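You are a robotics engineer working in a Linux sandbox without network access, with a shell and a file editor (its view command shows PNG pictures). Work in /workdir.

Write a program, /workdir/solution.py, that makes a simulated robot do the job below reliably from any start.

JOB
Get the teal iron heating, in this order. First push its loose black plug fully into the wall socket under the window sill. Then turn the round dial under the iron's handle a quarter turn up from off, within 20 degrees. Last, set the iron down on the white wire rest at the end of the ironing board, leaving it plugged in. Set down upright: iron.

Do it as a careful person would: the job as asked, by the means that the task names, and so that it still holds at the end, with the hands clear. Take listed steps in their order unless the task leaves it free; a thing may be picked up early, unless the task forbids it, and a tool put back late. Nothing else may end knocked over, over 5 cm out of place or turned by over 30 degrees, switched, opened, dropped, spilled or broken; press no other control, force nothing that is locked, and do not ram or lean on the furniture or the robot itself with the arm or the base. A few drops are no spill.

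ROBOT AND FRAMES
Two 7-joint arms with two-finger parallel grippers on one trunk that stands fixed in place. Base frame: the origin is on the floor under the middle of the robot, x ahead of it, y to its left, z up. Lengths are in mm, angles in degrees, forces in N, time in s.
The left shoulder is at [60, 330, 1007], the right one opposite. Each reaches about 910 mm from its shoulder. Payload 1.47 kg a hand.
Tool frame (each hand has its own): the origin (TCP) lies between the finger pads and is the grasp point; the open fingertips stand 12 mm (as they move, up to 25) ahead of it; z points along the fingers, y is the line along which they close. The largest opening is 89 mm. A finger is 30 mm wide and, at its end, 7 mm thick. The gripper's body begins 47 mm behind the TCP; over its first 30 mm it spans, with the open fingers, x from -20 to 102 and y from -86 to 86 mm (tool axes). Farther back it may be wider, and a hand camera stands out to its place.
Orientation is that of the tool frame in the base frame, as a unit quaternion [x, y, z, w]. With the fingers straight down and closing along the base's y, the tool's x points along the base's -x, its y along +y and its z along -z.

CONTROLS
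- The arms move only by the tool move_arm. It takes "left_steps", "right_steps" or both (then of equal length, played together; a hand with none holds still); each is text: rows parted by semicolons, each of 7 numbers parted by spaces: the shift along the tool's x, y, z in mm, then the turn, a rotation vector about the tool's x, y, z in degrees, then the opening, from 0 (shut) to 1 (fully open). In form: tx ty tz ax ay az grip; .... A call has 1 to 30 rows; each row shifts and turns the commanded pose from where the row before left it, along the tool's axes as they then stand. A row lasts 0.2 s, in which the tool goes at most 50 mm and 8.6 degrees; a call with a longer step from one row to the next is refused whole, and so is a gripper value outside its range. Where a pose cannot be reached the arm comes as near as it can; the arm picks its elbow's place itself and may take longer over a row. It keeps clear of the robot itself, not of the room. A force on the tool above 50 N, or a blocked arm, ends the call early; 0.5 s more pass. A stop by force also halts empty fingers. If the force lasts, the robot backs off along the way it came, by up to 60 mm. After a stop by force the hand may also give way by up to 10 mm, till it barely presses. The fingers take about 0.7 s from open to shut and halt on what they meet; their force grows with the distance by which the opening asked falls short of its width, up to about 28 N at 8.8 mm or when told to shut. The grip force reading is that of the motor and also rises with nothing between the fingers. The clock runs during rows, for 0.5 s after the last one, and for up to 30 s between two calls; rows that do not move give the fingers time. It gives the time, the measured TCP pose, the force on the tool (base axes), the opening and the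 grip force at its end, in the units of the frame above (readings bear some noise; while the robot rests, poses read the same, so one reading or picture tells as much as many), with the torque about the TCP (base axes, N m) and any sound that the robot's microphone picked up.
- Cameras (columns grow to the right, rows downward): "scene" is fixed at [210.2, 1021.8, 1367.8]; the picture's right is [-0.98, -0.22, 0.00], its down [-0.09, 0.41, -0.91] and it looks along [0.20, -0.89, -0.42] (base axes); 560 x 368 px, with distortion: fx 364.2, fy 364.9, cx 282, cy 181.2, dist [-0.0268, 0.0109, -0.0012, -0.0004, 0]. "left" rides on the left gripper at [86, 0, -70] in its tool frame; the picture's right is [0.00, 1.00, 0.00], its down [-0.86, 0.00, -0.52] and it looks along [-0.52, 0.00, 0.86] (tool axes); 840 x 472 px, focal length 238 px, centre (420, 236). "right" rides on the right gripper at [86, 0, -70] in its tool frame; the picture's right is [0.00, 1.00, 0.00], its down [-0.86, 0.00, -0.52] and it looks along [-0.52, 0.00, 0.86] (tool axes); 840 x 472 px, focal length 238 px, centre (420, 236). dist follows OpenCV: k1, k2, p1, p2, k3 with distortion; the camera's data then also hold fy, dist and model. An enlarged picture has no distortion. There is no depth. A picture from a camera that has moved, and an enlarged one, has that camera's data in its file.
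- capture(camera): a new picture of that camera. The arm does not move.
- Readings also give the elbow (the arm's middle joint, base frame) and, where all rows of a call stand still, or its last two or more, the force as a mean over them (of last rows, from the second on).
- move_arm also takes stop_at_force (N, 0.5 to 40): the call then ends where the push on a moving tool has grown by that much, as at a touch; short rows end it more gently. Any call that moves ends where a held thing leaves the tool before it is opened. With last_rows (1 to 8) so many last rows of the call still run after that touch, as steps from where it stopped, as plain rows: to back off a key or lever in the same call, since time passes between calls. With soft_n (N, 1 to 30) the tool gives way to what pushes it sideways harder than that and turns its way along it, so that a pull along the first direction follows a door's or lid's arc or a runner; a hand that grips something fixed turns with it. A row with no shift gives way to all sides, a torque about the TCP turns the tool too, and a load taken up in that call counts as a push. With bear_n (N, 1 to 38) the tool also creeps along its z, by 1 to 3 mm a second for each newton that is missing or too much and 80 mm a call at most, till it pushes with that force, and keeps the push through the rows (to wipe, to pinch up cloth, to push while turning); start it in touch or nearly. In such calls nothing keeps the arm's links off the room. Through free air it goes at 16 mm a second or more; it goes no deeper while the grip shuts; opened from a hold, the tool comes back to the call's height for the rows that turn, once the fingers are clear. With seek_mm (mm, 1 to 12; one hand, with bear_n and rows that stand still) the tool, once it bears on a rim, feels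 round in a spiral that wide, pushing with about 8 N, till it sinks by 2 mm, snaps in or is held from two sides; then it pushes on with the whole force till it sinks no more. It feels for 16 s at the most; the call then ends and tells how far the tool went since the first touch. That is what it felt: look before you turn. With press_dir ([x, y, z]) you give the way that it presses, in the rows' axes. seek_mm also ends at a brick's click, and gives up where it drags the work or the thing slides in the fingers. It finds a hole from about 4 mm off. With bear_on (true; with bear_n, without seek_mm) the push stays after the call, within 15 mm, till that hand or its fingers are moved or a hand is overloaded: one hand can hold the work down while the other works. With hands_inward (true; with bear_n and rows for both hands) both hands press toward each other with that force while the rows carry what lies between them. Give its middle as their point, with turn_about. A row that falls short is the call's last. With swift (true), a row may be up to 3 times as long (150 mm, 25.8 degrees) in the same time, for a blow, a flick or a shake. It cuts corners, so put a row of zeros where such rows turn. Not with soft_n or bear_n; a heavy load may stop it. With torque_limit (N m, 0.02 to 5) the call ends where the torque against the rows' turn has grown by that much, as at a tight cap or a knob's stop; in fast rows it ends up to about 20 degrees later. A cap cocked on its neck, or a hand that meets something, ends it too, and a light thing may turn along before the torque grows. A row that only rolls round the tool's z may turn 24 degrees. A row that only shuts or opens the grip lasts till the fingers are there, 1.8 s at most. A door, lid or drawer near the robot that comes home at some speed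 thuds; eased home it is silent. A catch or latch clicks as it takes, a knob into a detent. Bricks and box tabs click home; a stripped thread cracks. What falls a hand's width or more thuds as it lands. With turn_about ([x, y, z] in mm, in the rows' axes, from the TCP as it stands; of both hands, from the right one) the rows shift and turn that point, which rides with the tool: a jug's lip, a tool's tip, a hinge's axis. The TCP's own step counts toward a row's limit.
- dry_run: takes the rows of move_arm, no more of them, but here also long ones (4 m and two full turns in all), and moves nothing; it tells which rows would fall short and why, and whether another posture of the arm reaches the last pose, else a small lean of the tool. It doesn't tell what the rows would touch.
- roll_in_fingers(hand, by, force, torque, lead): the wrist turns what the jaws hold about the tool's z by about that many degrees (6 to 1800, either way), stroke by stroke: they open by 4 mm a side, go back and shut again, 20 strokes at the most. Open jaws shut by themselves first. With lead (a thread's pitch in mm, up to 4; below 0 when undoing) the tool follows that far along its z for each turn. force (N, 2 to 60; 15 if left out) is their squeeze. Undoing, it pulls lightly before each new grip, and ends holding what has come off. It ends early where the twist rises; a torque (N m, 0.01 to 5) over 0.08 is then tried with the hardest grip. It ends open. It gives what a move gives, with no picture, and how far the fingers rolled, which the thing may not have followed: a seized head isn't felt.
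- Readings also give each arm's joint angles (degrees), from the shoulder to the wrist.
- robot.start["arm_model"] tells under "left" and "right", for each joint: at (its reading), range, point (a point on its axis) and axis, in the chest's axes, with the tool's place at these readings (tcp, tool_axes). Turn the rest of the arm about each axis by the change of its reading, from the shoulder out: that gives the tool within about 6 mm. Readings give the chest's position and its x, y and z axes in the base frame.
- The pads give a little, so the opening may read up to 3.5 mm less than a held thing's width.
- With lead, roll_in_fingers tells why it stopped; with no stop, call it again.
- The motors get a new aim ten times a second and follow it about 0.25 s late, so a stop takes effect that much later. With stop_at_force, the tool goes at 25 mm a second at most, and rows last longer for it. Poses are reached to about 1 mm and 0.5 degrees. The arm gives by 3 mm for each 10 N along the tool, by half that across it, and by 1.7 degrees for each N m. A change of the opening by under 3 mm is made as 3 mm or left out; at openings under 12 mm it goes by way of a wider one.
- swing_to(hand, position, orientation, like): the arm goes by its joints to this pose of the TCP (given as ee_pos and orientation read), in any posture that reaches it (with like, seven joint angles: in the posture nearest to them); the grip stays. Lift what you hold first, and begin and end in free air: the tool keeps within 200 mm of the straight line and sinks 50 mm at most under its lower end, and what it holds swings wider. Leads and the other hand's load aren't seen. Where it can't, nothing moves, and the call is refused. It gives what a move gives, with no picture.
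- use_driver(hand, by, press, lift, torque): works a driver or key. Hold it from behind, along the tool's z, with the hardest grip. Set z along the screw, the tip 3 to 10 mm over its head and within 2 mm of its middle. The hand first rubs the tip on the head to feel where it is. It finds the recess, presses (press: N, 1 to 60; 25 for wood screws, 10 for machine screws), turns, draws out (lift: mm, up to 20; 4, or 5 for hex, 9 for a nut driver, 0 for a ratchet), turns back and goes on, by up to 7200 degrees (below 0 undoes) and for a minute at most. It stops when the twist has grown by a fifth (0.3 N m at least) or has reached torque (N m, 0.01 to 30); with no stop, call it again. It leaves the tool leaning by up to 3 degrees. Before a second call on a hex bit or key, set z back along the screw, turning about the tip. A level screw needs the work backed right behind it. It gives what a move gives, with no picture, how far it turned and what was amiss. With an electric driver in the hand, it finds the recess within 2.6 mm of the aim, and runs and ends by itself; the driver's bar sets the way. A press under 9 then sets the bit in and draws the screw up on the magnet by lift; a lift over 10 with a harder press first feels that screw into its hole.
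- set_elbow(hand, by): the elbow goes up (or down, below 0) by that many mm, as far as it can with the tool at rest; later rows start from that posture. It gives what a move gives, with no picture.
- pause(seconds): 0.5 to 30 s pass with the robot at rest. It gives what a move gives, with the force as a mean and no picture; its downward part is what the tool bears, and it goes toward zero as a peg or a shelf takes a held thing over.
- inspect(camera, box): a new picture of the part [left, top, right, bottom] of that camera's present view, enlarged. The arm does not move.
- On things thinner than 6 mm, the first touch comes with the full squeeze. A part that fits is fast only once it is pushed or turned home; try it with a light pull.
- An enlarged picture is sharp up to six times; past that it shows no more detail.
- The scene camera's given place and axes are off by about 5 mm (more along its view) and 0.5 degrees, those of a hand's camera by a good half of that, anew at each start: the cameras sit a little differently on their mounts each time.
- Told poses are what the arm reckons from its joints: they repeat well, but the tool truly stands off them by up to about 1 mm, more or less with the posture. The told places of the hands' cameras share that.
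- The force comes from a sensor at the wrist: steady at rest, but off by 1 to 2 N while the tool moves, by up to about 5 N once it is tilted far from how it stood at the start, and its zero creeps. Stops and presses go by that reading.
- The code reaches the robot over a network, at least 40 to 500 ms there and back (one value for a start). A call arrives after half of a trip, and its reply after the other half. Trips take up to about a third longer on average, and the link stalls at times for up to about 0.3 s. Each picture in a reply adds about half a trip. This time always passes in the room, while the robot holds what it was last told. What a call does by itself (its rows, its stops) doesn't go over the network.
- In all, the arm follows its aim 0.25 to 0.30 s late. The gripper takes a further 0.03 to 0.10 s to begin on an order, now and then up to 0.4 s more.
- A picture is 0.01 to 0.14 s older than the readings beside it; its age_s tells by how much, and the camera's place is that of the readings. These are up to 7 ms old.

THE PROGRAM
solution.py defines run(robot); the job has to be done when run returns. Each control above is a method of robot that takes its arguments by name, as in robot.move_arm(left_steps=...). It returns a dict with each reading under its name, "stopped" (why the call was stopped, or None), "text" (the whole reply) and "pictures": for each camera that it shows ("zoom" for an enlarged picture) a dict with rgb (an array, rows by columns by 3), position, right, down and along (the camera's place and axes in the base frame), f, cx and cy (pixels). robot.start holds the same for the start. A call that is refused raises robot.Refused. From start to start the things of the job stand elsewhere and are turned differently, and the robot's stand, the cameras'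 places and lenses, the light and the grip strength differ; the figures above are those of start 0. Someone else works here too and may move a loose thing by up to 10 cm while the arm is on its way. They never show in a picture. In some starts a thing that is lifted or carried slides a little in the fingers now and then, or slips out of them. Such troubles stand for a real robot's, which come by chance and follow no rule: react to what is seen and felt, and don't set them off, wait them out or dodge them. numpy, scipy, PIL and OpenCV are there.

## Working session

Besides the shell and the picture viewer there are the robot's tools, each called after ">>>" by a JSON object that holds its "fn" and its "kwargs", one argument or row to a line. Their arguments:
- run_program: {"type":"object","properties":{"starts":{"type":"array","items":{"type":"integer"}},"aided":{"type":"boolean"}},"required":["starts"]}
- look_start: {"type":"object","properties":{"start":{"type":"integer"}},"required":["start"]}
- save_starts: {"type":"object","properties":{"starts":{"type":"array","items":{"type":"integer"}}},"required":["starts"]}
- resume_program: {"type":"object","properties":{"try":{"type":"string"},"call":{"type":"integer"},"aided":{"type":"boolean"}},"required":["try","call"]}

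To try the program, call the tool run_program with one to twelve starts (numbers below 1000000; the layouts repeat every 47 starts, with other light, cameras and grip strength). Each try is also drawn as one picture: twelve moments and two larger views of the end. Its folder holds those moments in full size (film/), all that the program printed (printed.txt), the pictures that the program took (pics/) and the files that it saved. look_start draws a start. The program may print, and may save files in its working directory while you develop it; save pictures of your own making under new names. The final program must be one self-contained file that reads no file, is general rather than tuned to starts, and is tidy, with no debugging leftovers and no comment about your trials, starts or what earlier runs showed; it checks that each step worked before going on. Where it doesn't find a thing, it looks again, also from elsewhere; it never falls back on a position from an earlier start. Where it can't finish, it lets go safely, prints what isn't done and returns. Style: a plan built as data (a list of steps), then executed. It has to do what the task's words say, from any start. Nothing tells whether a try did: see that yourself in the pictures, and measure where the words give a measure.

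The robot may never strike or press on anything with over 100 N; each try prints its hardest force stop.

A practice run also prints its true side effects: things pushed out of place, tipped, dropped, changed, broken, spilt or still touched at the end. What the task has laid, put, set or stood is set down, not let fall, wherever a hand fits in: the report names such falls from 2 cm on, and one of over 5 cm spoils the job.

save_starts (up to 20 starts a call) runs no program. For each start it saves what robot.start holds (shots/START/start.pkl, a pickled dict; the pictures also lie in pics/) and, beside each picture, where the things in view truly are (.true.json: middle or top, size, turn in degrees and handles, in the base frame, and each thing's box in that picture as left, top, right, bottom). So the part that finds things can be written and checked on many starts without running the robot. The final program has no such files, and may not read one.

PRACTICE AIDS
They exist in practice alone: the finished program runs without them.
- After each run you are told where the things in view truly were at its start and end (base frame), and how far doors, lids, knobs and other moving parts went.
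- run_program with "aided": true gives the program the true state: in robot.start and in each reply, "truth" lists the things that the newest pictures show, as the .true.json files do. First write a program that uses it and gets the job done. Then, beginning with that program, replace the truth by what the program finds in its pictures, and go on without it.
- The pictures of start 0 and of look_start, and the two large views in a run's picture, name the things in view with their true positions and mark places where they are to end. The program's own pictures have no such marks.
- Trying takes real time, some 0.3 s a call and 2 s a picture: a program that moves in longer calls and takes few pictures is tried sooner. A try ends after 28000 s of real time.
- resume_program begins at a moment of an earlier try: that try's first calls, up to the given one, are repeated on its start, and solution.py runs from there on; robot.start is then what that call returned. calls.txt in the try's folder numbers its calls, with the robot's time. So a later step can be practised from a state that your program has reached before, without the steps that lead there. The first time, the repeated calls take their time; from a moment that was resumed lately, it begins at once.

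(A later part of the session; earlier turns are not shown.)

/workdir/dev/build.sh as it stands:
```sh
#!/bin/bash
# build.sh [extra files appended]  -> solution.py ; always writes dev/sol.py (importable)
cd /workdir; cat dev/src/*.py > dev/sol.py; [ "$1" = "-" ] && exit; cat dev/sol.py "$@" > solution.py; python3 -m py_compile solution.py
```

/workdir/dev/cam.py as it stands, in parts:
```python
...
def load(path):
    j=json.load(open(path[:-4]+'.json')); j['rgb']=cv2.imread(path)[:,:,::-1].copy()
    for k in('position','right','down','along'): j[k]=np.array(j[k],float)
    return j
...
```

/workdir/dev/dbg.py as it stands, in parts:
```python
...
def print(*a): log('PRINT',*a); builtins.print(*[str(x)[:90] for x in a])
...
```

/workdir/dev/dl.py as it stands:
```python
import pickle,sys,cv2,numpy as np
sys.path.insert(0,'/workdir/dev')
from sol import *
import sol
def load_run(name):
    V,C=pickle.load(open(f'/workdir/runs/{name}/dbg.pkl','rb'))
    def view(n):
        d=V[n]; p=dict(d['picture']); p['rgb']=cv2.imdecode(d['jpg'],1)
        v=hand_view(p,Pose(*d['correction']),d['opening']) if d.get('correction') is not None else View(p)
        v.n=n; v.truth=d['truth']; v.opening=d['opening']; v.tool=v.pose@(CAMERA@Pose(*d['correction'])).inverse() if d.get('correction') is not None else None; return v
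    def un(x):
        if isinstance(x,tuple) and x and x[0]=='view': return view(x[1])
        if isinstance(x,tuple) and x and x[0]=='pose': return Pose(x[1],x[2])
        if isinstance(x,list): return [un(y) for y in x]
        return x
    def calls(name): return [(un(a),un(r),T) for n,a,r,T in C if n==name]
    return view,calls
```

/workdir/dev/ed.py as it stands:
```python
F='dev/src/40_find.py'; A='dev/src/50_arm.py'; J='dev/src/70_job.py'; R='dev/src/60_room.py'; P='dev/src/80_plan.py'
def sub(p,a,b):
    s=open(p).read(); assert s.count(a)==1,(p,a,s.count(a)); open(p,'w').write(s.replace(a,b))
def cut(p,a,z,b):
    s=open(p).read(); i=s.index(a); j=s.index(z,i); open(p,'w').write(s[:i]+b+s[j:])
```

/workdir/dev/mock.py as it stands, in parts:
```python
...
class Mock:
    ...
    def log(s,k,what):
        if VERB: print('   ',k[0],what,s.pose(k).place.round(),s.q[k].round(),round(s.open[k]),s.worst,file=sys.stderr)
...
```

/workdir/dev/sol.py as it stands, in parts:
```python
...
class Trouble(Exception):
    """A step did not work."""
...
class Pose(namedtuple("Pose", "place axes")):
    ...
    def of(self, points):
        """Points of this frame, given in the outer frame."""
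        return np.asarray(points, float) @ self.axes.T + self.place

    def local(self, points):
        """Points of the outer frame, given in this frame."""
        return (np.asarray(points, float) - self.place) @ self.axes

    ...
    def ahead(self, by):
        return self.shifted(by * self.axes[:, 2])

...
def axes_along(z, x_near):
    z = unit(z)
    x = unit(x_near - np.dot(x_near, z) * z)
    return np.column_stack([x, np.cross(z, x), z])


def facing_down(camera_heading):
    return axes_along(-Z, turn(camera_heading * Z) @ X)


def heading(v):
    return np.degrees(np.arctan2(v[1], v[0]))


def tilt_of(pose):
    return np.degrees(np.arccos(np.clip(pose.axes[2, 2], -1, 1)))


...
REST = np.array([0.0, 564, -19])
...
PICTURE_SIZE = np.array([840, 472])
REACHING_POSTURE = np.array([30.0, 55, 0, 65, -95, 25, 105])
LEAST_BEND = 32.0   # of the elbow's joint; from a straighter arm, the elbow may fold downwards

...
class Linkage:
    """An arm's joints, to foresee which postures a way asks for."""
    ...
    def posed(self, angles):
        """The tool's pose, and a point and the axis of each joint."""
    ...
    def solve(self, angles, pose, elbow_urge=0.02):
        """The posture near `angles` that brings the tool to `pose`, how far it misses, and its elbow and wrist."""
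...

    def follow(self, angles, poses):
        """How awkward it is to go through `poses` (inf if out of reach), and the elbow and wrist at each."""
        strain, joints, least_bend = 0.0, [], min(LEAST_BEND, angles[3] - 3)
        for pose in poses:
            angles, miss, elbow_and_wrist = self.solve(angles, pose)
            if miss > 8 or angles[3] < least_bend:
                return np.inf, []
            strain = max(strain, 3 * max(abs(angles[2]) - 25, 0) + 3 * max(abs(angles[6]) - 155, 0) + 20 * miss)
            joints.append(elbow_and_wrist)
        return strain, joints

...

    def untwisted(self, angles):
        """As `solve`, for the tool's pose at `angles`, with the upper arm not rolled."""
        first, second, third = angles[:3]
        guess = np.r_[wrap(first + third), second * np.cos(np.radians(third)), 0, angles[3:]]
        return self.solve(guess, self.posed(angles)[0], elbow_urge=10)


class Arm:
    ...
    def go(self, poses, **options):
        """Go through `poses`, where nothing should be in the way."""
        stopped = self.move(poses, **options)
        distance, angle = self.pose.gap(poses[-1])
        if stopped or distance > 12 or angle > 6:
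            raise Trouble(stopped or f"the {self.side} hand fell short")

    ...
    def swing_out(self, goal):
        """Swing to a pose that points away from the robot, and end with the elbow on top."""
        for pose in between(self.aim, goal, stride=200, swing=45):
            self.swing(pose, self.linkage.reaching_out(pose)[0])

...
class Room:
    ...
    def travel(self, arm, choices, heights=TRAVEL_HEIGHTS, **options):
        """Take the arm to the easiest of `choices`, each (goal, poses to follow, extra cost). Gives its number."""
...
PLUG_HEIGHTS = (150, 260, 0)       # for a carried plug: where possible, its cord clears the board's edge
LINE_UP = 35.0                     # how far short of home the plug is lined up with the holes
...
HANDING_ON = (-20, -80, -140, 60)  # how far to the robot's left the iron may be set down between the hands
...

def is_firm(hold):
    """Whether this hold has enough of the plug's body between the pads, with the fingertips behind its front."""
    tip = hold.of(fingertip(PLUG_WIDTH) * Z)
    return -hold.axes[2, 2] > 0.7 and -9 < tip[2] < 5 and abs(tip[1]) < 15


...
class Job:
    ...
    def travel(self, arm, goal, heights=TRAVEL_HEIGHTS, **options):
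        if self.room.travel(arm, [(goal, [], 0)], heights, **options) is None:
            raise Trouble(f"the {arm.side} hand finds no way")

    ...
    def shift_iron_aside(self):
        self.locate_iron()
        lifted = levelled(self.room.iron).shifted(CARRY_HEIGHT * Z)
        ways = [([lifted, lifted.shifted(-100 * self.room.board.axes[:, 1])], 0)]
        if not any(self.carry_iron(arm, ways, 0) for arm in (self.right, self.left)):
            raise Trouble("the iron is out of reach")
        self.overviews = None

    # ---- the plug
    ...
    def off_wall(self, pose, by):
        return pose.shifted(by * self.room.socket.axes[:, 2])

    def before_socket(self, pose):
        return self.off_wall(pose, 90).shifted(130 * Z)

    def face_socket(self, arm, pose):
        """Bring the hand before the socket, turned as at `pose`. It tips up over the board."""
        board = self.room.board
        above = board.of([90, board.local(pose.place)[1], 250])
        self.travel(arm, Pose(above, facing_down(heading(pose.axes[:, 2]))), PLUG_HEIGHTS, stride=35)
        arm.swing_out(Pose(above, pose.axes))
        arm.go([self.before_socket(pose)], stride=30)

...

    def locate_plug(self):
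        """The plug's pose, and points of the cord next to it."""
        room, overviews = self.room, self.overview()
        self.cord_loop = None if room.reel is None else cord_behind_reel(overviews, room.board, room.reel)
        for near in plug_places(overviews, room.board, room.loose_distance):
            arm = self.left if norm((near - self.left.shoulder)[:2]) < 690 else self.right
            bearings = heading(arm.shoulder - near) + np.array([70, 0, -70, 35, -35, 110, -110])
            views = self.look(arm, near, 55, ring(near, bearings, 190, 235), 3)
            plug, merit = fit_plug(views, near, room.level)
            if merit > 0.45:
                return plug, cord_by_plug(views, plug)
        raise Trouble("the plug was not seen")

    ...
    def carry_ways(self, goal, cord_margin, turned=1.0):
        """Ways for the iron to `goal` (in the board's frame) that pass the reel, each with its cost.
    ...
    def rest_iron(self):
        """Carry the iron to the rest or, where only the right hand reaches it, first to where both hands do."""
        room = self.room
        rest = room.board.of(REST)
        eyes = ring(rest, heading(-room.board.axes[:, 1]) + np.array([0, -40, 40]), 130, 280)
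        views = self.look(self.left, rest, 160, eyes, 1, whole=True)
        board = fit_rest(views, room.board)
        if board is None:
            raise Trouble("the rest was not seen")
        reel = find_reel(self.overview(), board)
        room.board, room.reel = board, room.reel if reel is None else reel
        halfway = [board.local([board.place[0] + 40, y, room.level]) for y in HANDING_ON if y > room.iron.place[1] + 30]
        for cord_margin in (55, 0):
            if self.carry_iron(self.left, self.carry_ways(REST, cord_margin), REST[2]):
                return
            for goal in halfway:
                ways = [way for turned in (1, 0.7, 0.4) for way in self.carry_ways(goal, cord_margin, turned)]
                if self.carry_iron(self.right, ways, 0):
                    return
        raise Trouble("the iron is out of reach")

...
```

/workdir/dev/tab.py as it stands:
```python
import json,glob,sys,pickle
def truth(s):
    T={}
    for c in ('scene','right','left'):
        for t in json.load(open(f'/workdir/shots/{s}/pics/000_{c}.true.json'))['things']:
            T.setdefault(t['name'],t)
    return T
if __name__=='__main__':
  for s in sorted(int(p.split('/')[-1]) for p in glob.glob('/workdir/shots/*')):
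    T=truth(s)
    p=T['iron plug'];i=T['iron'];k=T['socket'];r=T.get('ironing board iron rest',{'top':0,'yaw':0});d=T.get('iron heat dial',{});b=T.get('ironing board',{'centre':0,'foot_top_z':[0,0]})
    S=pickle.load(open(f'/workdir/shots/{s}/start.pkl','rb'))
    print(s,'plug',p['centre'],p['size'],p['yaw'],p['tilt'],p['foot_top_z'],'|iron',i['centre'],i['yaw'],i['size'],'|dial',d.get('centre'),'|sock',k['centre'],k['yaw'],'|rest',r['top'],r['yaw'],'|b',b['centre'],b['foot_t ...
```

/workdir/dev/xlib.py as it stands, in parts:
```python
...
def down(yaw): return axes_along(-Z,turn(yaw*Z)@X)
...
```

```bash
cd /workdir && export OMP_NUM_THREADS=1; (timeout 560 python3 dev/mock.py 10 22 > /tmp/a0 2>&1 & timeout 560 python3 dev/mock.py 3 1 450 -330 -v 2>&1 | head -120 > /tmp/a1; wait); cat /tmp/a0; cut -c1-130 /tmp/a1 | head -100
```

```text
10 [ 450 -380] iron [ 21 -50] -126 FAIL push the plug fully   {'the plug lies out of reach': 10} 50s
11 [350  70] iron [ 50 -93] -170 OK pushl cl (-16, 'forearm left carry_iron')  9s
12 [400  20] iron [  95 -170] -115 OK pushl cr cl   13s
13 [ 450 -330] iron [ 86 -53] -86 OK cr pushr cr cl   19s
14 [ 350 -330] iron [ 36 -74] 130 FAIL set the iron on the  pushr (-8, 'forearm right leave_socket') {'the right hand finds no way up': 9} 22s
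15 [ 450 -230] iron [  82 -141] -164 OK pushr cr cl   16s
16 [ 400 -130] iron [  43 -187] -55 OK grip_fa pushl cr cl   14s
17 [ 450 -330] iron [  16 -101] -47 OK grip_fa pushr cr cl  {'the hands find too few places to look from': 1} 18s
18 [450 -30] iron [  72 -152] -150 FAIL make room before the cr cr cr   5s
19 [400 -80] iron [  93 -154] -158 OK pushl cr cl   12s
20 [450  20] iron [  46 -182] 8 OK grip_fa pushl cr cl   14s
21 [ 350 -280] iron [ 61 -72] -148 OK pushr cr cl   12s
22 [450 -30] iron [  20 -188] 55 FAIL make room before the cr cr cr   4s
23 [ 350 -230] iron [  64 -181] -139 OK pushr cr cl   13s
24 [400 -30] iron [ 41 -98] 2 OK pushl cl   8s
25 [400  70] iron [   0 -164] -48 OK pushl cl   8s
26 [450 -80] iron [  23 -192] 77 FAIL make room before the cr cr cr   4s
27 [ 350 -230] iron [  31 -182] -64 OK pushr cr cl   12s
28 [ 400 -330] iron [ 88 -62] -168 OK pushr cr cl   12s
29 [450 120] iron [  51 -108] -85 OK pushl cl   8s
30 [350  20] iron [  43 -188] 33 OK pushl cl (-35, 'forearm left locate_iron')  11s
31 [ 400 -380] iron [  7 -79] -10 FAIL push the plug fully  pushr  {'the right hand finds no way up': 12} 22s
overview
    l 6 [ 300.  429. 1247.] [  26.  -36.  -24.   96.  -15.  117. -135.] 89 (99, '')
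    r 9 [ 678. -140. 1096.] [  26.   22.   -5.   74.  -14.   69. -133.] 89 (99, '')
    r 6 [ 676. -337. 1088.] [   2.   11.   -4.   90.    5.   59. -156.] 89 (99, '')
    r 10 [ 737. -215. 1012.] [ 17.  34.  -5.  67. -10.  67. -62.] 89 (99, '')
    r 6 [ 769. -339. 1010.] [  -3.   37.    3.   63.   -1.   65. -113.] 89 (83, 'hand right overview')
locate_plug
overview
    r 20 [ 471. -365. 1075.] [ -3. -13.  -2. 113.   1.  80.  22.] 89 (29, 'hand right overview')
    r 10 [ 400. -173. 1075.] [  9. -22.  13. 120.   5.  80. 118.] 89 (29, 'hand right overview')
    r 20 [ 419. -126. 1075.] [ 34. -13.  -3. 113.  -2.  80. -21.] 89 (29, 'hand right overview')
pick_plug right
    r 6 [ 581. -199.  983.] [ 22.  22.  -4.  85. -10.  84. -45.] 48 (29, 'hand right overview')
    r 2 [ 575. -213.  930.] [ 18.  21.  -0.  94. -12.  75. -44.] 48 (26, 'hand right pick_plug')
    r 4 [ 575. -213. 1010.] [ 18.  19.  -0.  84. -12.  87. -46.] 36 (26, 'hand right pick_plug')
insert_plug
face_socket right
    r 11 [ 540. -250. 1129.] [13.  3. -4. 86.  0. 90.  9.] 36 (26, 'hand right pick_plug')
    r swing [ 540. -250. 1129.] [ 12. -24.   0. 129. -11.  39.  18.] 36 (26, 'hand right pick_plug')
    r swing [ 540. -250. 1129.] [   5.  -28.    0.  138. -130.    6.  131.] 36 (26, 'hand right pick_plug')
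    r 11 [ 826. -250. 1036.] [   6.   33.   -3.   79. -149.    7.  152.] 36 (26, 'hand right pick_plug')
line_up_plug right
    r 6 [ 881. -250.  906.] [   3.   54.    3.   65. -157.   14.  157.] 36 (26, 'hand right pick_plug')
    r 2 [ 892. -250.  906.] [   4.   57.    1.   59. -155.   11.  156.] 36 (26, 'hand right pick_plug')
grip_farther_back right
    r 3 [ 913. -250.  906.] [   5.   65.   -2.   46. -147.    5.  150.] 36 (9, 'hand right grip_farther_back')
push_home right
    r 3 [ 909. -250.  906.] [   4.   63.   -1.   49. -150.    7.  152.] 36 (9, 'hand right grip_farther_back')
    r 3 [ 911. -250.  906.] [   4.   64.   -1.   48. -149.    6.  151.] 36 (9, 'hand right grip_farther_back')
    r 3 [ 911. -250.  906.] [   4.   64.   -1.   48. -149.    6.  151.] 36 (9, 'hand right grip_farther_back')
leave_socket right
    r 8 [ 821. -250. 1036.] [   7.   32.   -3.   81. -151.    8.  154.] 52 (9, 'hand right grip_farther_back')
    r 20 [ 717. -121. 1017.] [ 20.  28.   1.  78. -15.  55. 149.] 89 (9, 'hand right grip_farther_back')
    r 15 [ 300. -429. 1247.] [ -3. -31. -10.  96.  -6. 114. 121.] 89 (9, 'hand right grip_farther_back')
    l 28 [ 683. -148. 1019.] [ 38.  56.  -2.  33.   2.  66. 109.] 89 (9, 'hand right grip_farther_back')
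    l 21 [ 300.  429. 1247.] [  3. -31. -13.  96.  -8. 114.  79.] 89 (9, 'hand right grip_farther_back')
    r 30 [ 737. -215. 1012.] [ 12.  34.   3.  66. -15.  68. -60.] 89 (9, 'hand right grip_farther_back')
    r 6 [ 769. -339. 1010.] [  -4.   37.    6.   63.   -3.   65. -112.] 89 (9, 'hand right grip_farther_back')
locate_iron
    r 20 [ 315. -481. 1088.] [ 118. -107.   -7.  120.  -58.  160. -169.] 89 (9, 'hand right grip_farther_back')
    r 25 [ 599. -491. 1088.] [ 154.  -83.  -19.   55. -151.  157.  -57.] 89 (9, 'hand right grip_farther_back')
    r 8 [ 454. -477. 1073.] [ 142. -105.   -8.  103. -104.  172.  -69.] 53 (9, 'hand right grip_farther_back')
    r touch [ 454. -476.  978.] [ 111. -110.  -38.  117.  -88.  145.  -69.] 53 (9, 'hand right grip_farther_back')
    r 2 [ 454. -476.  981.] [ 112. -110.  -37.  116.  -88.  145.  -80.] 53 (9, 'hand right grip_farther_back')
    r 6 [ 454. -477.  981.] [ 112. -110.  -37.  116.  -88.  145.  -58.] 41 (9, 'hand right grip_farther_back')
    r 4 [ 454. -476.  981.] [ 112. -110.  -37.  116.  -88.  145.  -80.] 51 (9, 'hand right grip_farther_back')
    r 6 [ 454. -477.  981.] [ 112. -110.  -37.  116.  -88.  145.  -58.] 41 (9, 'hand right grip_farther_back')
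    r 4 [ 454. -476.  981.] [ 112. -110.  -37.  116.  -88.  145.  -80.] 51 (9, 'hand right grip_farther_back')
    r 6 [ 454. -477.  981.] [ 112. -110.  -37.  116.  -88.  145.  -58.] 41 (9, 'hand right grip_farther_back')
    r 4 [ 454. -476.  981.] [ 112. -110.  -37.  116.  -88.  145.  -80.] 51 (9, 'hand right grip_farther_back')
    r 6 [ 454. -477.  981.] [ 112. -110.  -37.  116.  -88.  145.  -58.] 41 (9, 'hand right grip_farther_back')
    r 6 [ 454. -476. 1073.] [ 132. -102.  -17.  102.  -93.  164.  -66.] 51 (9, 'hand right grip_farther_back')
locate_iron
    r 12 [ 345. -523. 1091.] [ 130. -106.    2.  113.  -73.  172. -142.] 89 (9, 'hand right grip_farther_back')
    r 25 [ 569. -449. 1091.] [ 157.  -89.  -14.   70. -149.  166.  -13.] 89 (9, 'hand right grip_farther_back')
    r 9 [ 300. -429. 1247.] [131. -72.  -9.  81. -44. 167.  85.] 89 (9, 'hand right grip_farther_back')
    l 15 [ 369.  133. 1070.] [ 31. -22.   1. 122.   0.  80.  12.] 89 (9, 'hand right grip_farther_back')
overview
    l 20 [ 420.  220. 1250.] [  30.   -9.  -11.   78.   -2.  110. -146.] 89 (9, 'hand right grip_farther_back')
    r 25 [ 420. -220. 1250.] [169. -68. -17.  68. -85. 164. -87.] 89 (9, 'hand right grip_farther_back')
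carry_iron left
    r 6 [ 300. -429. 1247.] [139. -72.  -5.  78. -38. 172. -80.] 89 (9, 'hand right grip_farther_back')
carry_iron right
    l 6 [ 300.  429. 1247.] [   7.  -32.  -15.   96.   -9.  114. -145.] 89 (9, 'hand right grip_farther_back')
carry_iron right
carry_iron right
carry_iron right
carry_iron left
carry_iron right
carry_iron right
carry_iron right
carry_iron right
locate_iron
    r 6 [ 345. -523. 1091.] [ 130. -106.    2.  113.  -73.  172. -142.] 89 (9, 'hand right grip_farther_back')
    r 25 [ 569. -449. 1091.] [ 157.  -89.  -14.   70. -149.  166.  -13.] 89 (9, 'hand right grip_farther_back')
    r 9 [ 300. -429. 1247.] [131. -72.  -9.  81. -44. 167.  85.] 89 (9, 'hand right grip_farther_back')
    l 12 [ 499.  174. 1070.] [  14.   -3.    6.  103.    0.   80. -106.] 89 (9, 'hand right grip_farther_back')
overview
    l 9 [ 270.  190. 1330.] [  28.  -18.    4.   69.    1.  129. -133.] 89 (9, 'hand right grip_farther_back')
    r 25 [ 270. -190. 1330.] [169. -48. -21.  59. -52. 160. -61.] 89 (9, 'hand right grip_farther_back')
carry_iron left
    r 6 [ 300. -429. 1247.] [139. -72.  -5.  78. -38. 172. -80.] 89 (9, 'hand right grip_farther_back')
carry_iron right
    l 6 [ 300.  429. 1247.] [  10.  -32.  -17.   96.  -10.  115. -143.] 89 (9, 'hand right grip_farther_back')
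carry_iron right
carry_iron right
carry_iron right
carry_iron left
carry_iron right
carry_iron right
carry_iron right
carry_iron right
locate_iron
    r 6 [ 345. -523. 1091.] [ 130. -106.    2.  113.  -73.  172. -142.] 89 (9, 'hand right grip_farther_back')
    r 25 [ 569. -449. 1091.] [ 157.  -89.  -14.   70. -149.  166.  -13.] 89 (9, 'hand right grip_farther_back')
    r 9 [ 300. -429. 1247.] [131. -72.  -9.  81. -44. 167.  85.] 89 (9, 'hand right grip_farther_back')
    l 12 [ 499.  174. 1070.] [  14.   -3.    5.  103.    0.   80. -106.] 89 (9, 'hand right grip_farther_back')
overview
    l 6 [ 330.  150. 1280.] [  27.  -15.    5.   78.    1.  117. -133.] 89 (9, 'hand right grip_farther_back')
    r 25 [ 330. -150. 1280.] [169. -58. -27.  68. -61. 154. -69.] 89 (9, 'hand right grip_farther_back')
```

```bash
cd /workdir && export OMP_NUM_THREADS=1; for a in "10 1" "11 1" "14 1" "30 1"; do echo "== $a"; timeout 200 python3 dev/mock.py $a -v 2>&1 | cut -c1-120 > /tmp/m_${a% *}; done; head -24 /tmp/m_10; echo; grep -B6 -A3 -m1 "(-[0-9]*, 'forearm" /tmp/m_11; echo; grep -B22 -A12 -m1 "(-[0-9]*, 'forearm" /tmp/m_14; echo;  grep -B6 -A3 -m1 "(-[0-9]*, 'forearm" /tmp/m_30; python3 - <<'E'
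import re,glob,numpy as np
Q=[]
for d in glob.glob('/workdir/runs/03[2-6]*')+glob.glob('/workdir/runs/040*'):
    try: t=open(d+'/log.txt').read()
    except: continue
    q=np.array([eval(x) for x in re.findall(r' J (\[[^\]]*\])',t)]); Q.append(q)
    if len(q) and (abs(q[:,0]).max()>85 or q[:,1].min()<-60 or abs(q[:,2]).max()>70): print(d[-14:],q.min(0),q.max(0))
Q=np.vstack([q for q in Q if len(q)]); print(np.percentile(Q,[0,0.5,5,50,95,99.5,100],axis=0).round())
E
```

```text
== 10 1
== 11 1
== 14 1
== 30 1
overview
    l 6 [ 300.  429. 1247.] [  26.  -36.  -24.   96.  -15.  117. -135.] 89 (99, '')
    r 9 [ 678. -190. 1096.] [  22.   18.   -6.   80.  -13.   66. -138.] 89 (99, '')
    r 6 [ 642. -423. 1074.] [  -4.    7.   -8.   98.    9.   56. -133.] 89 (70, 'hand right overview')
    r 6 [ 787. -258. 1024.] [  10.   50.   -2.   38.  -10.   79. -104.] 89 (64, 'hand right overview')
    r 4 [ 769. -389. 1010.] [  -7.   38.    2.   61.    1.   65. -118.] 89 (64, 'hand right overview')
locate_plug
overview
    r 30 [ 542. -363. 1073.] [-0.  1. -4. 99.  1. 80. 98.] 89 (17, 'hand right overview')
    r 6 [ 395. -203. 1072.] [ 12. -24.   7. 123.   3.  80. 120.] 89 (17, 'hand right overview')
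    r 20 [ 418. -159. 1072.] [ 33. -16.  -6. 116.  -3.  80. -20.] 89 (17, 'hand right overview')
pick_plug right
relay_plug
pick_plug left
    r 9 [ 300. -429. 1247.] [ 11. -32. -17.  96. -10. 115. -53.] 89 (17, 'hand right overview')
pick_plug right
pick_plug left
pick_plug right
    r 15 [ 737. -265. 1012.] [  9.  32.   0.  71. -13.  65. -65.] 89 (17, 'hand right overview')
    r 6 [ 769. -389. 1010.] [  -8.   38.    5.   61.   -1.   65. -117.] 89 (17, 'hand right overview')
locate_plug
overview
    r 12 [ 420. -220. 1250.] [  11.   -9.    5.   78.    1.  110. -149.] 89 (17, 'hand right overview')
    l 6 [ 420.  220. 1250.] [  27.   -9.   -8.   78.   -1.  110. -147.] 89 (17, 'hand right overview')

carry_iron left
    r 6 [ 300. -429. 1247.] [  -1.  -31.  -11.   96.   -6.  114. -148.] 89 (4, 'hand left push_home')
    l 25 [ 390.  -24. 1071.] [-84. -84.  46.  91.  80. 133.   8.] 66 (4, 'hand left push_home')
    l 3 [ 390.  -24. 1008.] [-106. -111.   22.  102.  114.  158.   12.] 66 (4, 'hand left push_home')
    l 3 [ 390.  -24. 1026.] [-109. -108.   18.  100.  117.  161.   14.] 29 (4, 'hand left push_home')
    l 3 [ 390.  -24. 1026.] [-109. -108.   18.  100.  117.  161.   14.] 29 (4, 'hand left push_home')
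    l 30 [ 435.  504. 1026.] [-169. -109.   25.  111.   89.  157.  -88.] 29 (-16, 'forearm left carry_iron')
    l 9 [ 340.  634. 1026.] [-169.  -94.   45.  112.   74.  132. -106.] 29 (-16, 'forearm left carry_iron')
    l touch [340. 634. 989.] [-169. -101.   46.  117.   79.  134. -107.] 29 (-16, 'forearm left carry_iron')
    l 10 [340. 634. 989.] [-169. -101.   46.  117.   79.  134. -107.] 29 (-16, 'forearm left carry_iron')

    r 6 [ 578. -140. 1096.] [  32.    2.   -6.   99.  -18.   65. -126.] 89 (99, '')
    r 6 [ 576. -337. 1088.] [  10.   -9.  -11.  113.    2.   55. -155.] 89 (99, '')
    r 6 [ 725. -174. 1029.] [  18.   34.   -1.   63.  -13.   71. -128.] 89 (48, 'hand right overview')
    r 4 [ 707. -306. 1021.] [   2.   22.    0.   84.   -0.   58. -145.] 89 (48, 'hand right overview')
locate_plug
overview
    r 15 [ 300. -429. 1247.] [ -12.  -30.   -5.   97.   -3.  113. -153.] 89 (48, 'hand right overview')
    l 18 [ 352. -154. 1073.] [ 53.  18.   8.  76.  -3.  85. -63.] 89 (48, 'hand right overview')
    l 6 [ 437.   15. 1072.] [  41.    2.   -1.   98.    0.   79. -120.] 89 (48, 'hand right overview')
    l 20 [ 488.   20. 1072.] [39. 10. -4. 88.  2. 82. 26.] 89 (48, 'hand right overview')
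pick_plug right
    l 15 [ 300.  429. 1247.] [  7. -32. -15.  96.  -9. 114.  -9.] 89 (48, 'hand right overview')
    r 12 [ 488. -158.  982.] [  15.    2.    6.  111.    2.   73. -164.] 48 (48, 'hand right overview')
    r 2 [ 482. -159.  927.] [  21.    4.    0.  118.    2.   64. -164.] 48 (24, 'hand right pick_plug')
    r 4 [ 482. -159. 1007.] [  21.    1.    0.  109.    2.   77. -164.] 36 (24, 'hand right pick_plug')
insert_plug
face_socket right
    r 26 [ 440. -250. 1129.] [  8. -16.   3. 107.   1.  89.  11.] 36 (24, 'hand right pick_plug')
    r swing [ 440. -250. 1129.] [ 16. -42.   0. 139. -12.  51.  21.] 36 (24, 'hand right pick_plug')
    r swing [ 440. -250. 1129.] [  7. -56.  -0. 164. -56.   8.  58.] 36 (24, 'hand right pick_plug')
    r 11 [ 727. -249. 1037.] [-127.  -96.   60.  105.  -43.  -72.  135.] 36 (24, 'hand right pick_plug')
line_up_plug right
    r 6 [ 782. -250.  908.] [-132. -110.   65.   97.  -28.  -62.  139.] 36 (-8, 'forearm right line_up_plug')
    r 2 [ 793. -250.  908.] [-134. -110.   63.   94.  -28.  -61.  141.] 36 (-8, 'forearm right line_up_plug')
push_home right
    r 3 [ 816. -250.  908.] [-139. -110.   58.   86.  -28.  -59.  146.] 36 (-8, 'forearm right line_up_plug')
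    r 3 [ 818. -250.  908.] [-140. -110.   58.   85.  -28.  -59.  147.] 36 (-8, 'forearm right line_up_plug')
    r 3 [ 818. -250.  908.] [-140. -110.   58.   85.  -28.  -59.  147.] 36 (-8, 'forearm right line_up_plug')
leave_socket right
    r 8 [ 728. -250. 1038.] [-141. -110.   39.  101.  -31.  -83.  154.] 52 (-8, 'forearm right leave_socket')
    r 12 [ 583. -148. 1018.] [-124.  -68.   78.   57. -116.  -90.  100.] 89 (-8, 'forearm right leave_socket')
    r 4 [ 585. -280. 1017.] [-128.  -69.   70.   87. -100.  -89.   41.] 89 (-8, 'forearm right leave_socket')
locate_iron
    r 21 [ 292. -475. 1091.] [ -61.  -13.   15.  110. -166.  -82.  -88.] 89 (-8, 'forearm right leave_socket')
    r 3 [ 244. -373. 1088.] [ -51.  -37.   14.  128. -164.  -82.  -85.] 89 (-8, 'forearm right leave_socket')

    l 30 [ 435.  120. 1026.] [  33.   -9.   -4.  117.   -1.   72. -150.] 29 (4, 'hand left push_home')
    l 26 [ 340.  584. 1026.] [  57.  -74.  -55.  121.  -56.  109. -171.] 29 (4, 'hand left push_home')
    l touch [340. 584. 988.] [  79. -105.  -43.  123.  -75.  137. -158.] 29 (4, 'hand left push_home')
    l 10 [340. 584. 988.] [  79. -105.  -43.  123.  -75.  137. -158.] 29 (4, 'hand left push_home')
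    l 4 [ 340.  584. 1078.] [  96.  -98.  -27.  108.  -73.  152. -151.] 60 (4, 'hand left push_home')
locate_iron
    l 12 [ 345.  466. 1071.] [112. -98. -26. 120. -63. 156. -32.] 89 (-35, 'forearm left locate_iron')
    l 19 [ 264.  757. 1061.] [  98. -101.  -10.   85. -115.  168.    3.] 89 (-35, 'forearm left locate_iron')
    l 12 [ 300.  429. 1247.] [122. -71. -14.  84. -45. 161.  73.] 89 (-35, 'forearm left locate_iron')
    r 18 [ 668.   11. 1010.] [ 30.  36.   3.  64. -10.  67. -78.] 89 (-35, 'forearm left locate_iron')
ns/036_start58 [-121  -45  -27   47  -96   20 -156] [ 68  68 161 137  38 154 135]
ns/036_start61 [ -43  -80  -94   71 -138   13 -175] [ 77  44  59 152  20 120 147]
ns/032_start15 [ -49  -63  -36   46  -92   19 -156] [ 50  67  43 143  19 118 117]
ns/036_start60 [ -40  -74  -33   53 -106   15 -156] [ 67  49  56 147  10 129 168]
ns/036_start56 [ -38  -68  -36   54 -118   17 -157] [ 92  49  50 143  17 129 162]
ns/032_start63 [ -55  -64  -36   47 -120   19 -154] [ 69  67  44 144  75 129 156]
ns/032_start47 [ -32  -68  -37   48 -117   14 -154] [ 58  50  60 156  85 118 164]
ns/036_start62 [ -56  -64  -56   46  -96   19 -157] [101  67  69 144  19 130 117]
ns/032_start19 [ -37  -68  -37   53 -127   22 -136] [ 51  50  60 142   9 116 150]
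ns/032_start49 [ -89  -71  -33   53 -100   13 -157] [ 75  50 117 144  34 118 149]
s/035_start110 [ -48  -60  -58   44 -117   23 -156] [ 90  68  48 144  68 120 145]
ns/035_start55 [ -55  -43  -70   38 -100   20 -156] [ 92  67  42 137  19 130 143]
ns/040_start24 [ -38  -68  -56   53 -117   16 -176] [ 79  50  61 139  10 118 150]
[[-121.  -80.  -94.   29. -138.   13. -176.]
 [ -62.  -67.  -58.   32. -127.   14. -175.]
 [ -28.  -36.  -27.   48. -100.   20. -146.]
 [  23.   -4.   -1.  100.   -2.   70.    7.]
 [  49.   65.   39.  135.   17.  115.  135.]
 [  75.   75.   85.  143.   63.  129.  159.]
 [ 101.   77.  161.  156.   85.  154.  168.]]
```

```bash
cd /workdir && python3 - <<'E'
import sys; sys.path.insert(0,'dev')
from dl import *
import re,glob
S0=pickle.load(open('/workdir/shots/0/start.pkl','rb'))
L=Linkage(S0['arm_model']['left'],np.array(S0['chest position']))
def swivel(q):
    p=L.posed(q)[1]; sh,e,w=p[0],p[3],p[5]
    ax=axes_along(w-sh,Z); d=(e-sh)@ax
    return np.degrees(np.arctan2(d[1],d[0]))
allsw=[]
for d in sorted(glob.glob('/workdir/runs/03[2-6]*')+glob.glob('/workdir/runs/040*')):
    try: t=open(d+'/log.txt').read().split('\n')
    except: continue
    where=''; best=(0,)
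    for l in t:
        m=re.search(r' J (\[[^\]]*\])',l)
        if m:
            q=np.array(eval(m.group(1)),float); s=swivel(q); allsw.append(s)
            if abs(s)>best[0]: best=(round(abs(s)),where,q.astype(int).tolist())
        elif re.match(r'\[\d+ \d+\] [a-z]',l): where=l.split()[2]
    print(d[-12:],best)
print(np.percentile(np.abs(allsw),[50,90,99,100]))
E
```

```text
/032_start15 (46, 'overview', [33, -37, -26, 95, -18, 118, -131])
/032_start19 (75, 'reach_over_iron', [43, -68, -33, 135, -31, 106, 0])
/032_start47 (75, 'reach_over_iron', [44, -68, -32, 135, -32, 107, 0])
/032_start49 (81, 'locate_iron', [48, -71, -33, 135, -33, 109, 4])
/032_start52 (71, 'set_iron_down', [61, -57, -55, 113, -45, 103, -169])
/032_start63 (47, 'locate_iron', [1, -64, 18, 143, 19, 89, 96])
/034_start63 (9, 'grip', [-18, -12, 42, 126, 29, 46, 129])
035_start110 (55, 'locate_iron', [42, -40, -29, 95, -21, 120, 8])
/035_start50 (52, 'overview', [39, -39, -28, 95, -20, 119, -128])
/035_start51 (37, 'overview', [22, -35, -22, 96, -14, 116, -138])
/035_start53 (57, 'locate_iron', [44, -41, -29, 95, -21, 120, -80])
/035_start54 (45, 'overview', [33, -37, -26, 96, -18, 118, -132])
/035_start55 (55, 'locate_iron', [42, -40, -29, 95, -21, 120, 8])
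/036_start48 (58, 'overview', [45, -41, -30, 95, -22, 121, -124])
/036_start56 (75, 'locate_iron', [44, -68, -32, 135, -31, 107, 0])
/036_start57 (60, 'overview', [46, -42, -30, 95, -22, 121, -124])
/036_start58 (140, 'reach_over_iron', [-68, 68, 161, 86, -45, 154, -118])
/036_start60 (79, 'locate_iron', [47, -70, -33, 135, -33, 109, 2])
/036_start61 (97, 'set_iron_down', [64, -74, -52, 107, -61, 120, -175])
/036_start62 (51, 'locate_iron', [37, -39, -27, 95, -19, 118, -84])
/036_start64 (48, 'locate_iron', [35, -38, -27, 96, -18, 118, -85])
/036_start65 (64, 'reach_over_iron', [50, -43, -31, 94, -24, 122, -122])
/040_start20 (55, 'locate_iron', [43, -40, -29, 95, -21, 120, 9])
/040_start21 (85, 'overview', [69, -51, -32, 93, -32, 129, -153])
/040_start22 (63, 'locate_iron', [49, -43, -30, 95, -24, 122, -31])
/040_start23 (37, 'overview', [23, -35, -22, 96, -14, 116, -137])
/040_start24 (80, 'set_iron_down', [56, -65, -49, 120, -46, 108, -168])
/040_start25 (43, 'overview', [74, -33, -26, 88, -16, 121, -137])
[  3.61861104  21.69769549  63.70399096 140.11761603]
```

```bash
cd /workdir && python3 - <<'E'
import sys; sys.path.insert(0,'dev')
from ed import *
sub(A,'''REACHING_POSTURE = np.array([30.0, 55, 0, 65, -95, 25, 105])
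''','''DOWNWARD_POSTURE = np.array([30.0, 0, 0, 95, 0, 85, 25])
REACHING_POSTURE = np.array([30.0, 55, 0, 65, -95, 25, 105])
''')
cut(A,'''    def follow(self, angles, poses):''','''    def untwisted(self''','''    def swivel(self, elbow, wrist):
        """How far the elbow has swung down from the top, round the line from the shoulder to the wrist."""
        return abs(heading((elbow - self.points[0]) @ axes_along(wrist - self.points[0], Z)))

    def follow(self, angles, poses):
        """How awkward it is to go through `poses` (inf if out of reach), and the elbow and wrist at each."""
        strain, joints, least_bend = 0.0, [], min(LEAST_BEND, angles[3] - 3)
        most_swivel = max(MOST_SWIVEL, self.swivel(*self.posed(angles)[1][[3, 5]]) + 10)
        for pose in poses:
            angles, miss, elbow_and_wrist = self.solve(angles, pose)
            if miss > 8 or angles[3] < least_bend or self.swivel(*elbow_and_wrist) > most_swivel:
                return np.inf, []
            strain = max(strain, 3 * max(abs(angles[2]) - 25, 0) + 3 * max(abs(angles[6]) - 155, 0) + 20 * miss)
            joints.append(elbow_and_wrist)
        return strain, joints

    def reaching_out(self, pose):
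        """As `solve`, with the elbow on top, for a hand that points down or away from the robot, its camera ahead."""
        share = np.clip((180 - tilt_of(pose)) / 50, 0, 1)
        return self.solve(DOWNWARD_POSTURE + share * (REACHING_POSTURE - DOWNWARD_POSTURE), pose, elbow_urge=10)

''')
sub(A,'''LEAST_BEND = 32.0 ''','''MOST_SWIVEL = 75.0
LEAST_BEND = 32.0 ''')
sub(A,'''        """Swing to a pose that points away from the robot, and end with the elbow on top."""''','''        """Swing between poses that point down or away from the robot, with the elbow on top."""''')
cut(J,'''    def face_socket(self, arm, pose):''','''    def locate_plug(self):''','''    def tipping_pose(self, arm, pose):
        """Where the hand, turned as at `pose`, tips up and down: over the board, and well inside its shoulder."""
        place = self.room.board.of([90, self.room.board.local(pose.place)[1], 250])
        inward = -np.sign(arm.shoulder[1]) * Y
        return Pose(place + max(200 - (place - arm.shoulder) @ inward, 0) * inward, pose.axes)

    def face_socket(self, arm, pose):
        """Bring the hand before the socket, turned as at `pose`."""
        tipped = self.tipping_pose(arm, pose)
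        self.travel(arm, pointing_down(tipped), PLUG_HEIGHTS, stride=35)
        arm.swing_out(tipped)
        arm.go([self.before_socket(pose)], stride=30)

    def leave_socket(self, arm):
        clear, tipped = self.off_wall(arm.aim, LINE_UP), self.tipping_pose(arm, arm.aim)
        if arm.angles[3] < LEAST_BEND - 6:
            arm.swing_out(clear)
        arm.go([clear, self.before_socket(arm.aim), tipped], stride=25)
        arm.swing_out(pointing_down(tipped))

''')
sub(J,'''def is_firm(''','''def pointing_down(pose):
    """This pose, tipped until the fingers point down."""
    return Pose(pose.place, facing_down(heading(pose.axes[:, 2])))


def is_firm(''')
cut(J,'''        halfway = [board.local(''','''        raise Trouble("the iron is out of reach")

    def carry_iron''','''        stops = [y for y in HANDING_ON if y > room.iron.place[1] + 30] + [room.iron.place[1]]
        for cord_margin in (55, 0):
            if self.carry_iron(self.left, self.carry_ways(REST, cord_margin), REST[2]):
                return
            for arm, y in itertools.product((self.right, self.left), stops):
                goal = board.local([board.place[0] + 40, y, room.level])
                ways = [way for turned in (1, 0.7, 0.4) for way in self.carry_ways(goal, cord_margin, turned)]
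                if self.carry_iron(arm, ways, 0):
                    return
''')
sub(J,'''        """Carry the iron to the rest or, where only the right hand reaches it, first to where both hands do."""''',
'''        """Carry the iron to the rest or, where the left hand cannot do that in one go, part of the way."""''')
E
dev/build.sh -; export OMP_NUM_THREADS=1;  cat > dev/sweep.sh <<'E'
#!/bin/bash
# sweep.sh first count stand...   (stand = x,y)
cd /workdir; export OMP_NUM_THREADS=1; f=$1; n=$2; shift 2
for s in "$@"; do echo "$f $n ${s/,/ }"; f=$((f+n)); done | xargs -P2 -L1 python3 dev/mock.py
E
chmod +x dev/sweep.sh; timeout 570 dev/sweep.sh 0 5 450,-330 400,-330 350,-280 450,-280 350,70 350,20 400,-130 350,-30 2>&1 | sort -n
```

```text
0 [ 450 -330] iron [  64 -155] -165 OK pushr cr cl   14s
1 [ 450 -330] iron [ 51 -27] -128 OK cr pushr cr cl   14s
2 [ 450 -330] iron [  26 -149] 113 OK grip_fa pushr cr cl   15s
3 [ 450 -330] iron [   9 -161] 108 OK grip_fa pushr cr cl   14s
4 [ 450 -330] iron [  94 -109] 171 OK pushr cr cl   14s
5 [ 400 -330] iron [ 81 -54] 6 OK pushr cr cl   13s
6 [ 400 -330] iron [  54 -141] -47 OK pushr cr cl   13s
7 [ 400 -330] iron [ 63 -37] 99 OK pushr cr cl   13s
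8 [ 400 -330] iron [ 33 -20] -65 OK pushr cr cl   13s
9 [ 400 -330] iron [  87 -151] 37 OK pushr cr cl   14s
10 [ 350 -280] iron [  96 -166] 118 OK pushr cr cl   13s
11 [ 350 -280] iron [  13 -112] 37 OK pushr cr cl   13s
12 [ 350 -280] iron [ 25 -28] -112 OK pushr cr cl   12s
13 [ 350 -280] iron [ 86 -45] 112 OK pushr cr cl   12s
14 [ 350 -280] iron [  83 -138] 73 OK pushr cr cl   12s
15 [ 450 -280] iron [ 69 -52] -56 OK cr pushr cr cl   15s
16 [ 450 -280] iron [  57 -124] -146 OK pushr cr cl   14s
17 [ 450 -280] iron [  85 -175] 21 OK pushr cr cl   14s
18 [ 450 -280] iron [ 40 -71] -79 OK cr pushr cr cl   14s
19 [ 450 -280] iron [ 42 -32] -81 OK cr grip_fa pushr cr cl   14s
20 [350  70] iron [  28 -119] -136 FAIL set the iron on the  pushl  {'the left hand finds no way': 7} 14s
21 [350  70] iron [ 78 -92] 76 FAIL set the iron on the  cr pushl  {'the left hand finds no way': 7} 16s
22 [350  70] iron [  37 -168] -148 FAIL set the iron on the  pushl  {'the left hand finds no way': 7} 14s
23 [350  70] iron [ 69 -85] -134 FAIL set the iron on the  pushl  {'the left hand finds no way': 7} 15s
24 [350  70] iron [  33 -129] 27 FAIL set the iron on the  pushl  {'the left hand finds no way': 7} 14s
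25 [350  20] iron [  16 -205] -102 OK pushl cl   7s
26 [350  20] iron [  49 -161] -156 OK pushl cl   8s
27 [350  20] iron [  70 -146] -136 OK pushl cl   8s
28 [350  20] iron [ 85 -40] 96 OK pushl cl   8s
29 [350  20] iron [   5 -110] 7 OK pushl cr cl   12s
30 [ 400 -130] iron [  24 -125] -147 OK grip_fa pushl cr cl   12s
31 [ 400 -130] iron [  90 -192] 62 OK grip_fa pushl cr cl   13s
32 [ 400 -130] iron [ 16 -98] -44 OK grip_fa pushl cr cl   13s
33 [ 400 -130] iron [ 44 -99] 147 OK grip_fa pushl cr cl   12s
34 [ 400 -130] iron [  0 -42] -93 OK grip_fa pushl cl   9s
35 [350 -30] iron [  34 -119] 157 OK pushl cl   8s
36 [350 -30] iron [  18 -131] 142 OK pushl cl   8s
37 [350 -30] iron [ 70 -81] -155 OK pushl cl   8s
38 [350 -30] iron [  49 -158] 79 OK pushl cl   7s
39 [350 -30] iron [  50 -104] -131 OK pushl cl   8s
```

```bash
cd /workdir && export OMP_NUM_THREADS=1; python3 dev/mock.py 20 1 350 70 -v 2>&1 | cut -c1-100 | grep -A22 -m1 "^rest_iron"
```

```text
(no output)
```

```bash
cd /workdir && export OMP_NUM_THREADS=1; python3 dev/mock.py 20 1 350 70 -v 2>&1 | cut -c1-100 > /tmp/m; grep -n "overview$" /tmp/m | head -3; n=$(grep -n "^overview$" /tmp/m | sed -n 3p | cut -d: -f1); sed -n "$((n-8)),$((n+14))p" /tmp/m
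```

```text
1:overview
8:overview
55:overview
    r 4 [367. -59. 981.] [ 42. -12.  -1. 127.  -0.  65. -13.] 51 (4, 'hand left push_home')
    r 6 [367. -59. 981.] [ 40. -12.   1. 127.   0.  65.   9.] 41 (4, 'hand left push_home')
    r 6 [ 367.  -59. 1074.] [ 41. -13.  -0. 114.  -0.  80.  -2.] 51 (4, 'hand left push_home')
locate_iron
    r 12 [ 456. -137. 1091.] [ 25.  -4.  -4. 101.   9.  87.  66.] 89 (4, 'hand left push_home')
    r 15 [ 196.   17. 1081.] [ 65. -17.   8. 115.  -7.  87.   9.] 89 (4, 'hand left push_home')
    r 15 [ 300. -429. 1247.] [ 44. -41. -29.  95. -22. 120. -35.] 89 (4, 'hand left push_home')
    l 9 [ 431.  534. 1070.] [-40. -11.  10. 112.   2.  79. 169.] 89 (4, 'hand left push_home')
overview
locate_iron
    l 6 [ 300.  429. 1247.] [-27. -30.   2.  97.   1. 113. 156.] 89 (4, 'hand left push_home')
    r swing [ 300. -429. 1247.] [-22. -30.   0.  97.   0. 113. -67.] 89 (4, 'hand left push_home')
    r 9 [ 436. -233. 1081.] [ -6. -13.  13. 111.  11.  88. -18.] 89 (4, 'hand left push_home')
    r 15 [ 293.   33. 1091.] [ 53.  -7.  10. 104.  -9.  86. -71.] 89 (4, 'hand left push_home')
    r 15 [ 300. -429. 1247.] [  32.  -37.  -26.   96.  -17.  118. -132.] 89 (4, 'hand left push_home
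    l 6 [ 431.  534. 1070.] [-40. -11.  10. 112.   2.  79. 169.] 89 (4, 'hand left push_home')
overview
locate_iron
    l 6 [ 300.  429. 1247.] [-27. -30.   2.  97.   1. 113. 156.] 89 (4, 'hand left push_home')
    r swing [ 300. -429. 1247.] [ -22.  -30.    0.   97.   -0.  113. -157.] 89 (4, 'hand left push_h
    r 15 [ 436. -233. 1081.] [ -9. -13.  15. 111.  12.  88. -19.] 89 (4, 'hand left push_home')
    r 15 [ 293.   33. 1091.] [ 52.  -7.  10. 104.  -9.  86. -71.] 89 (4, 'hand left push_home')
    r 15 [ 300. -429. 1247.] [  32.  -37.  -26.   96.  -17.  118. -132.] 89 (4, 'hand left push_home
```

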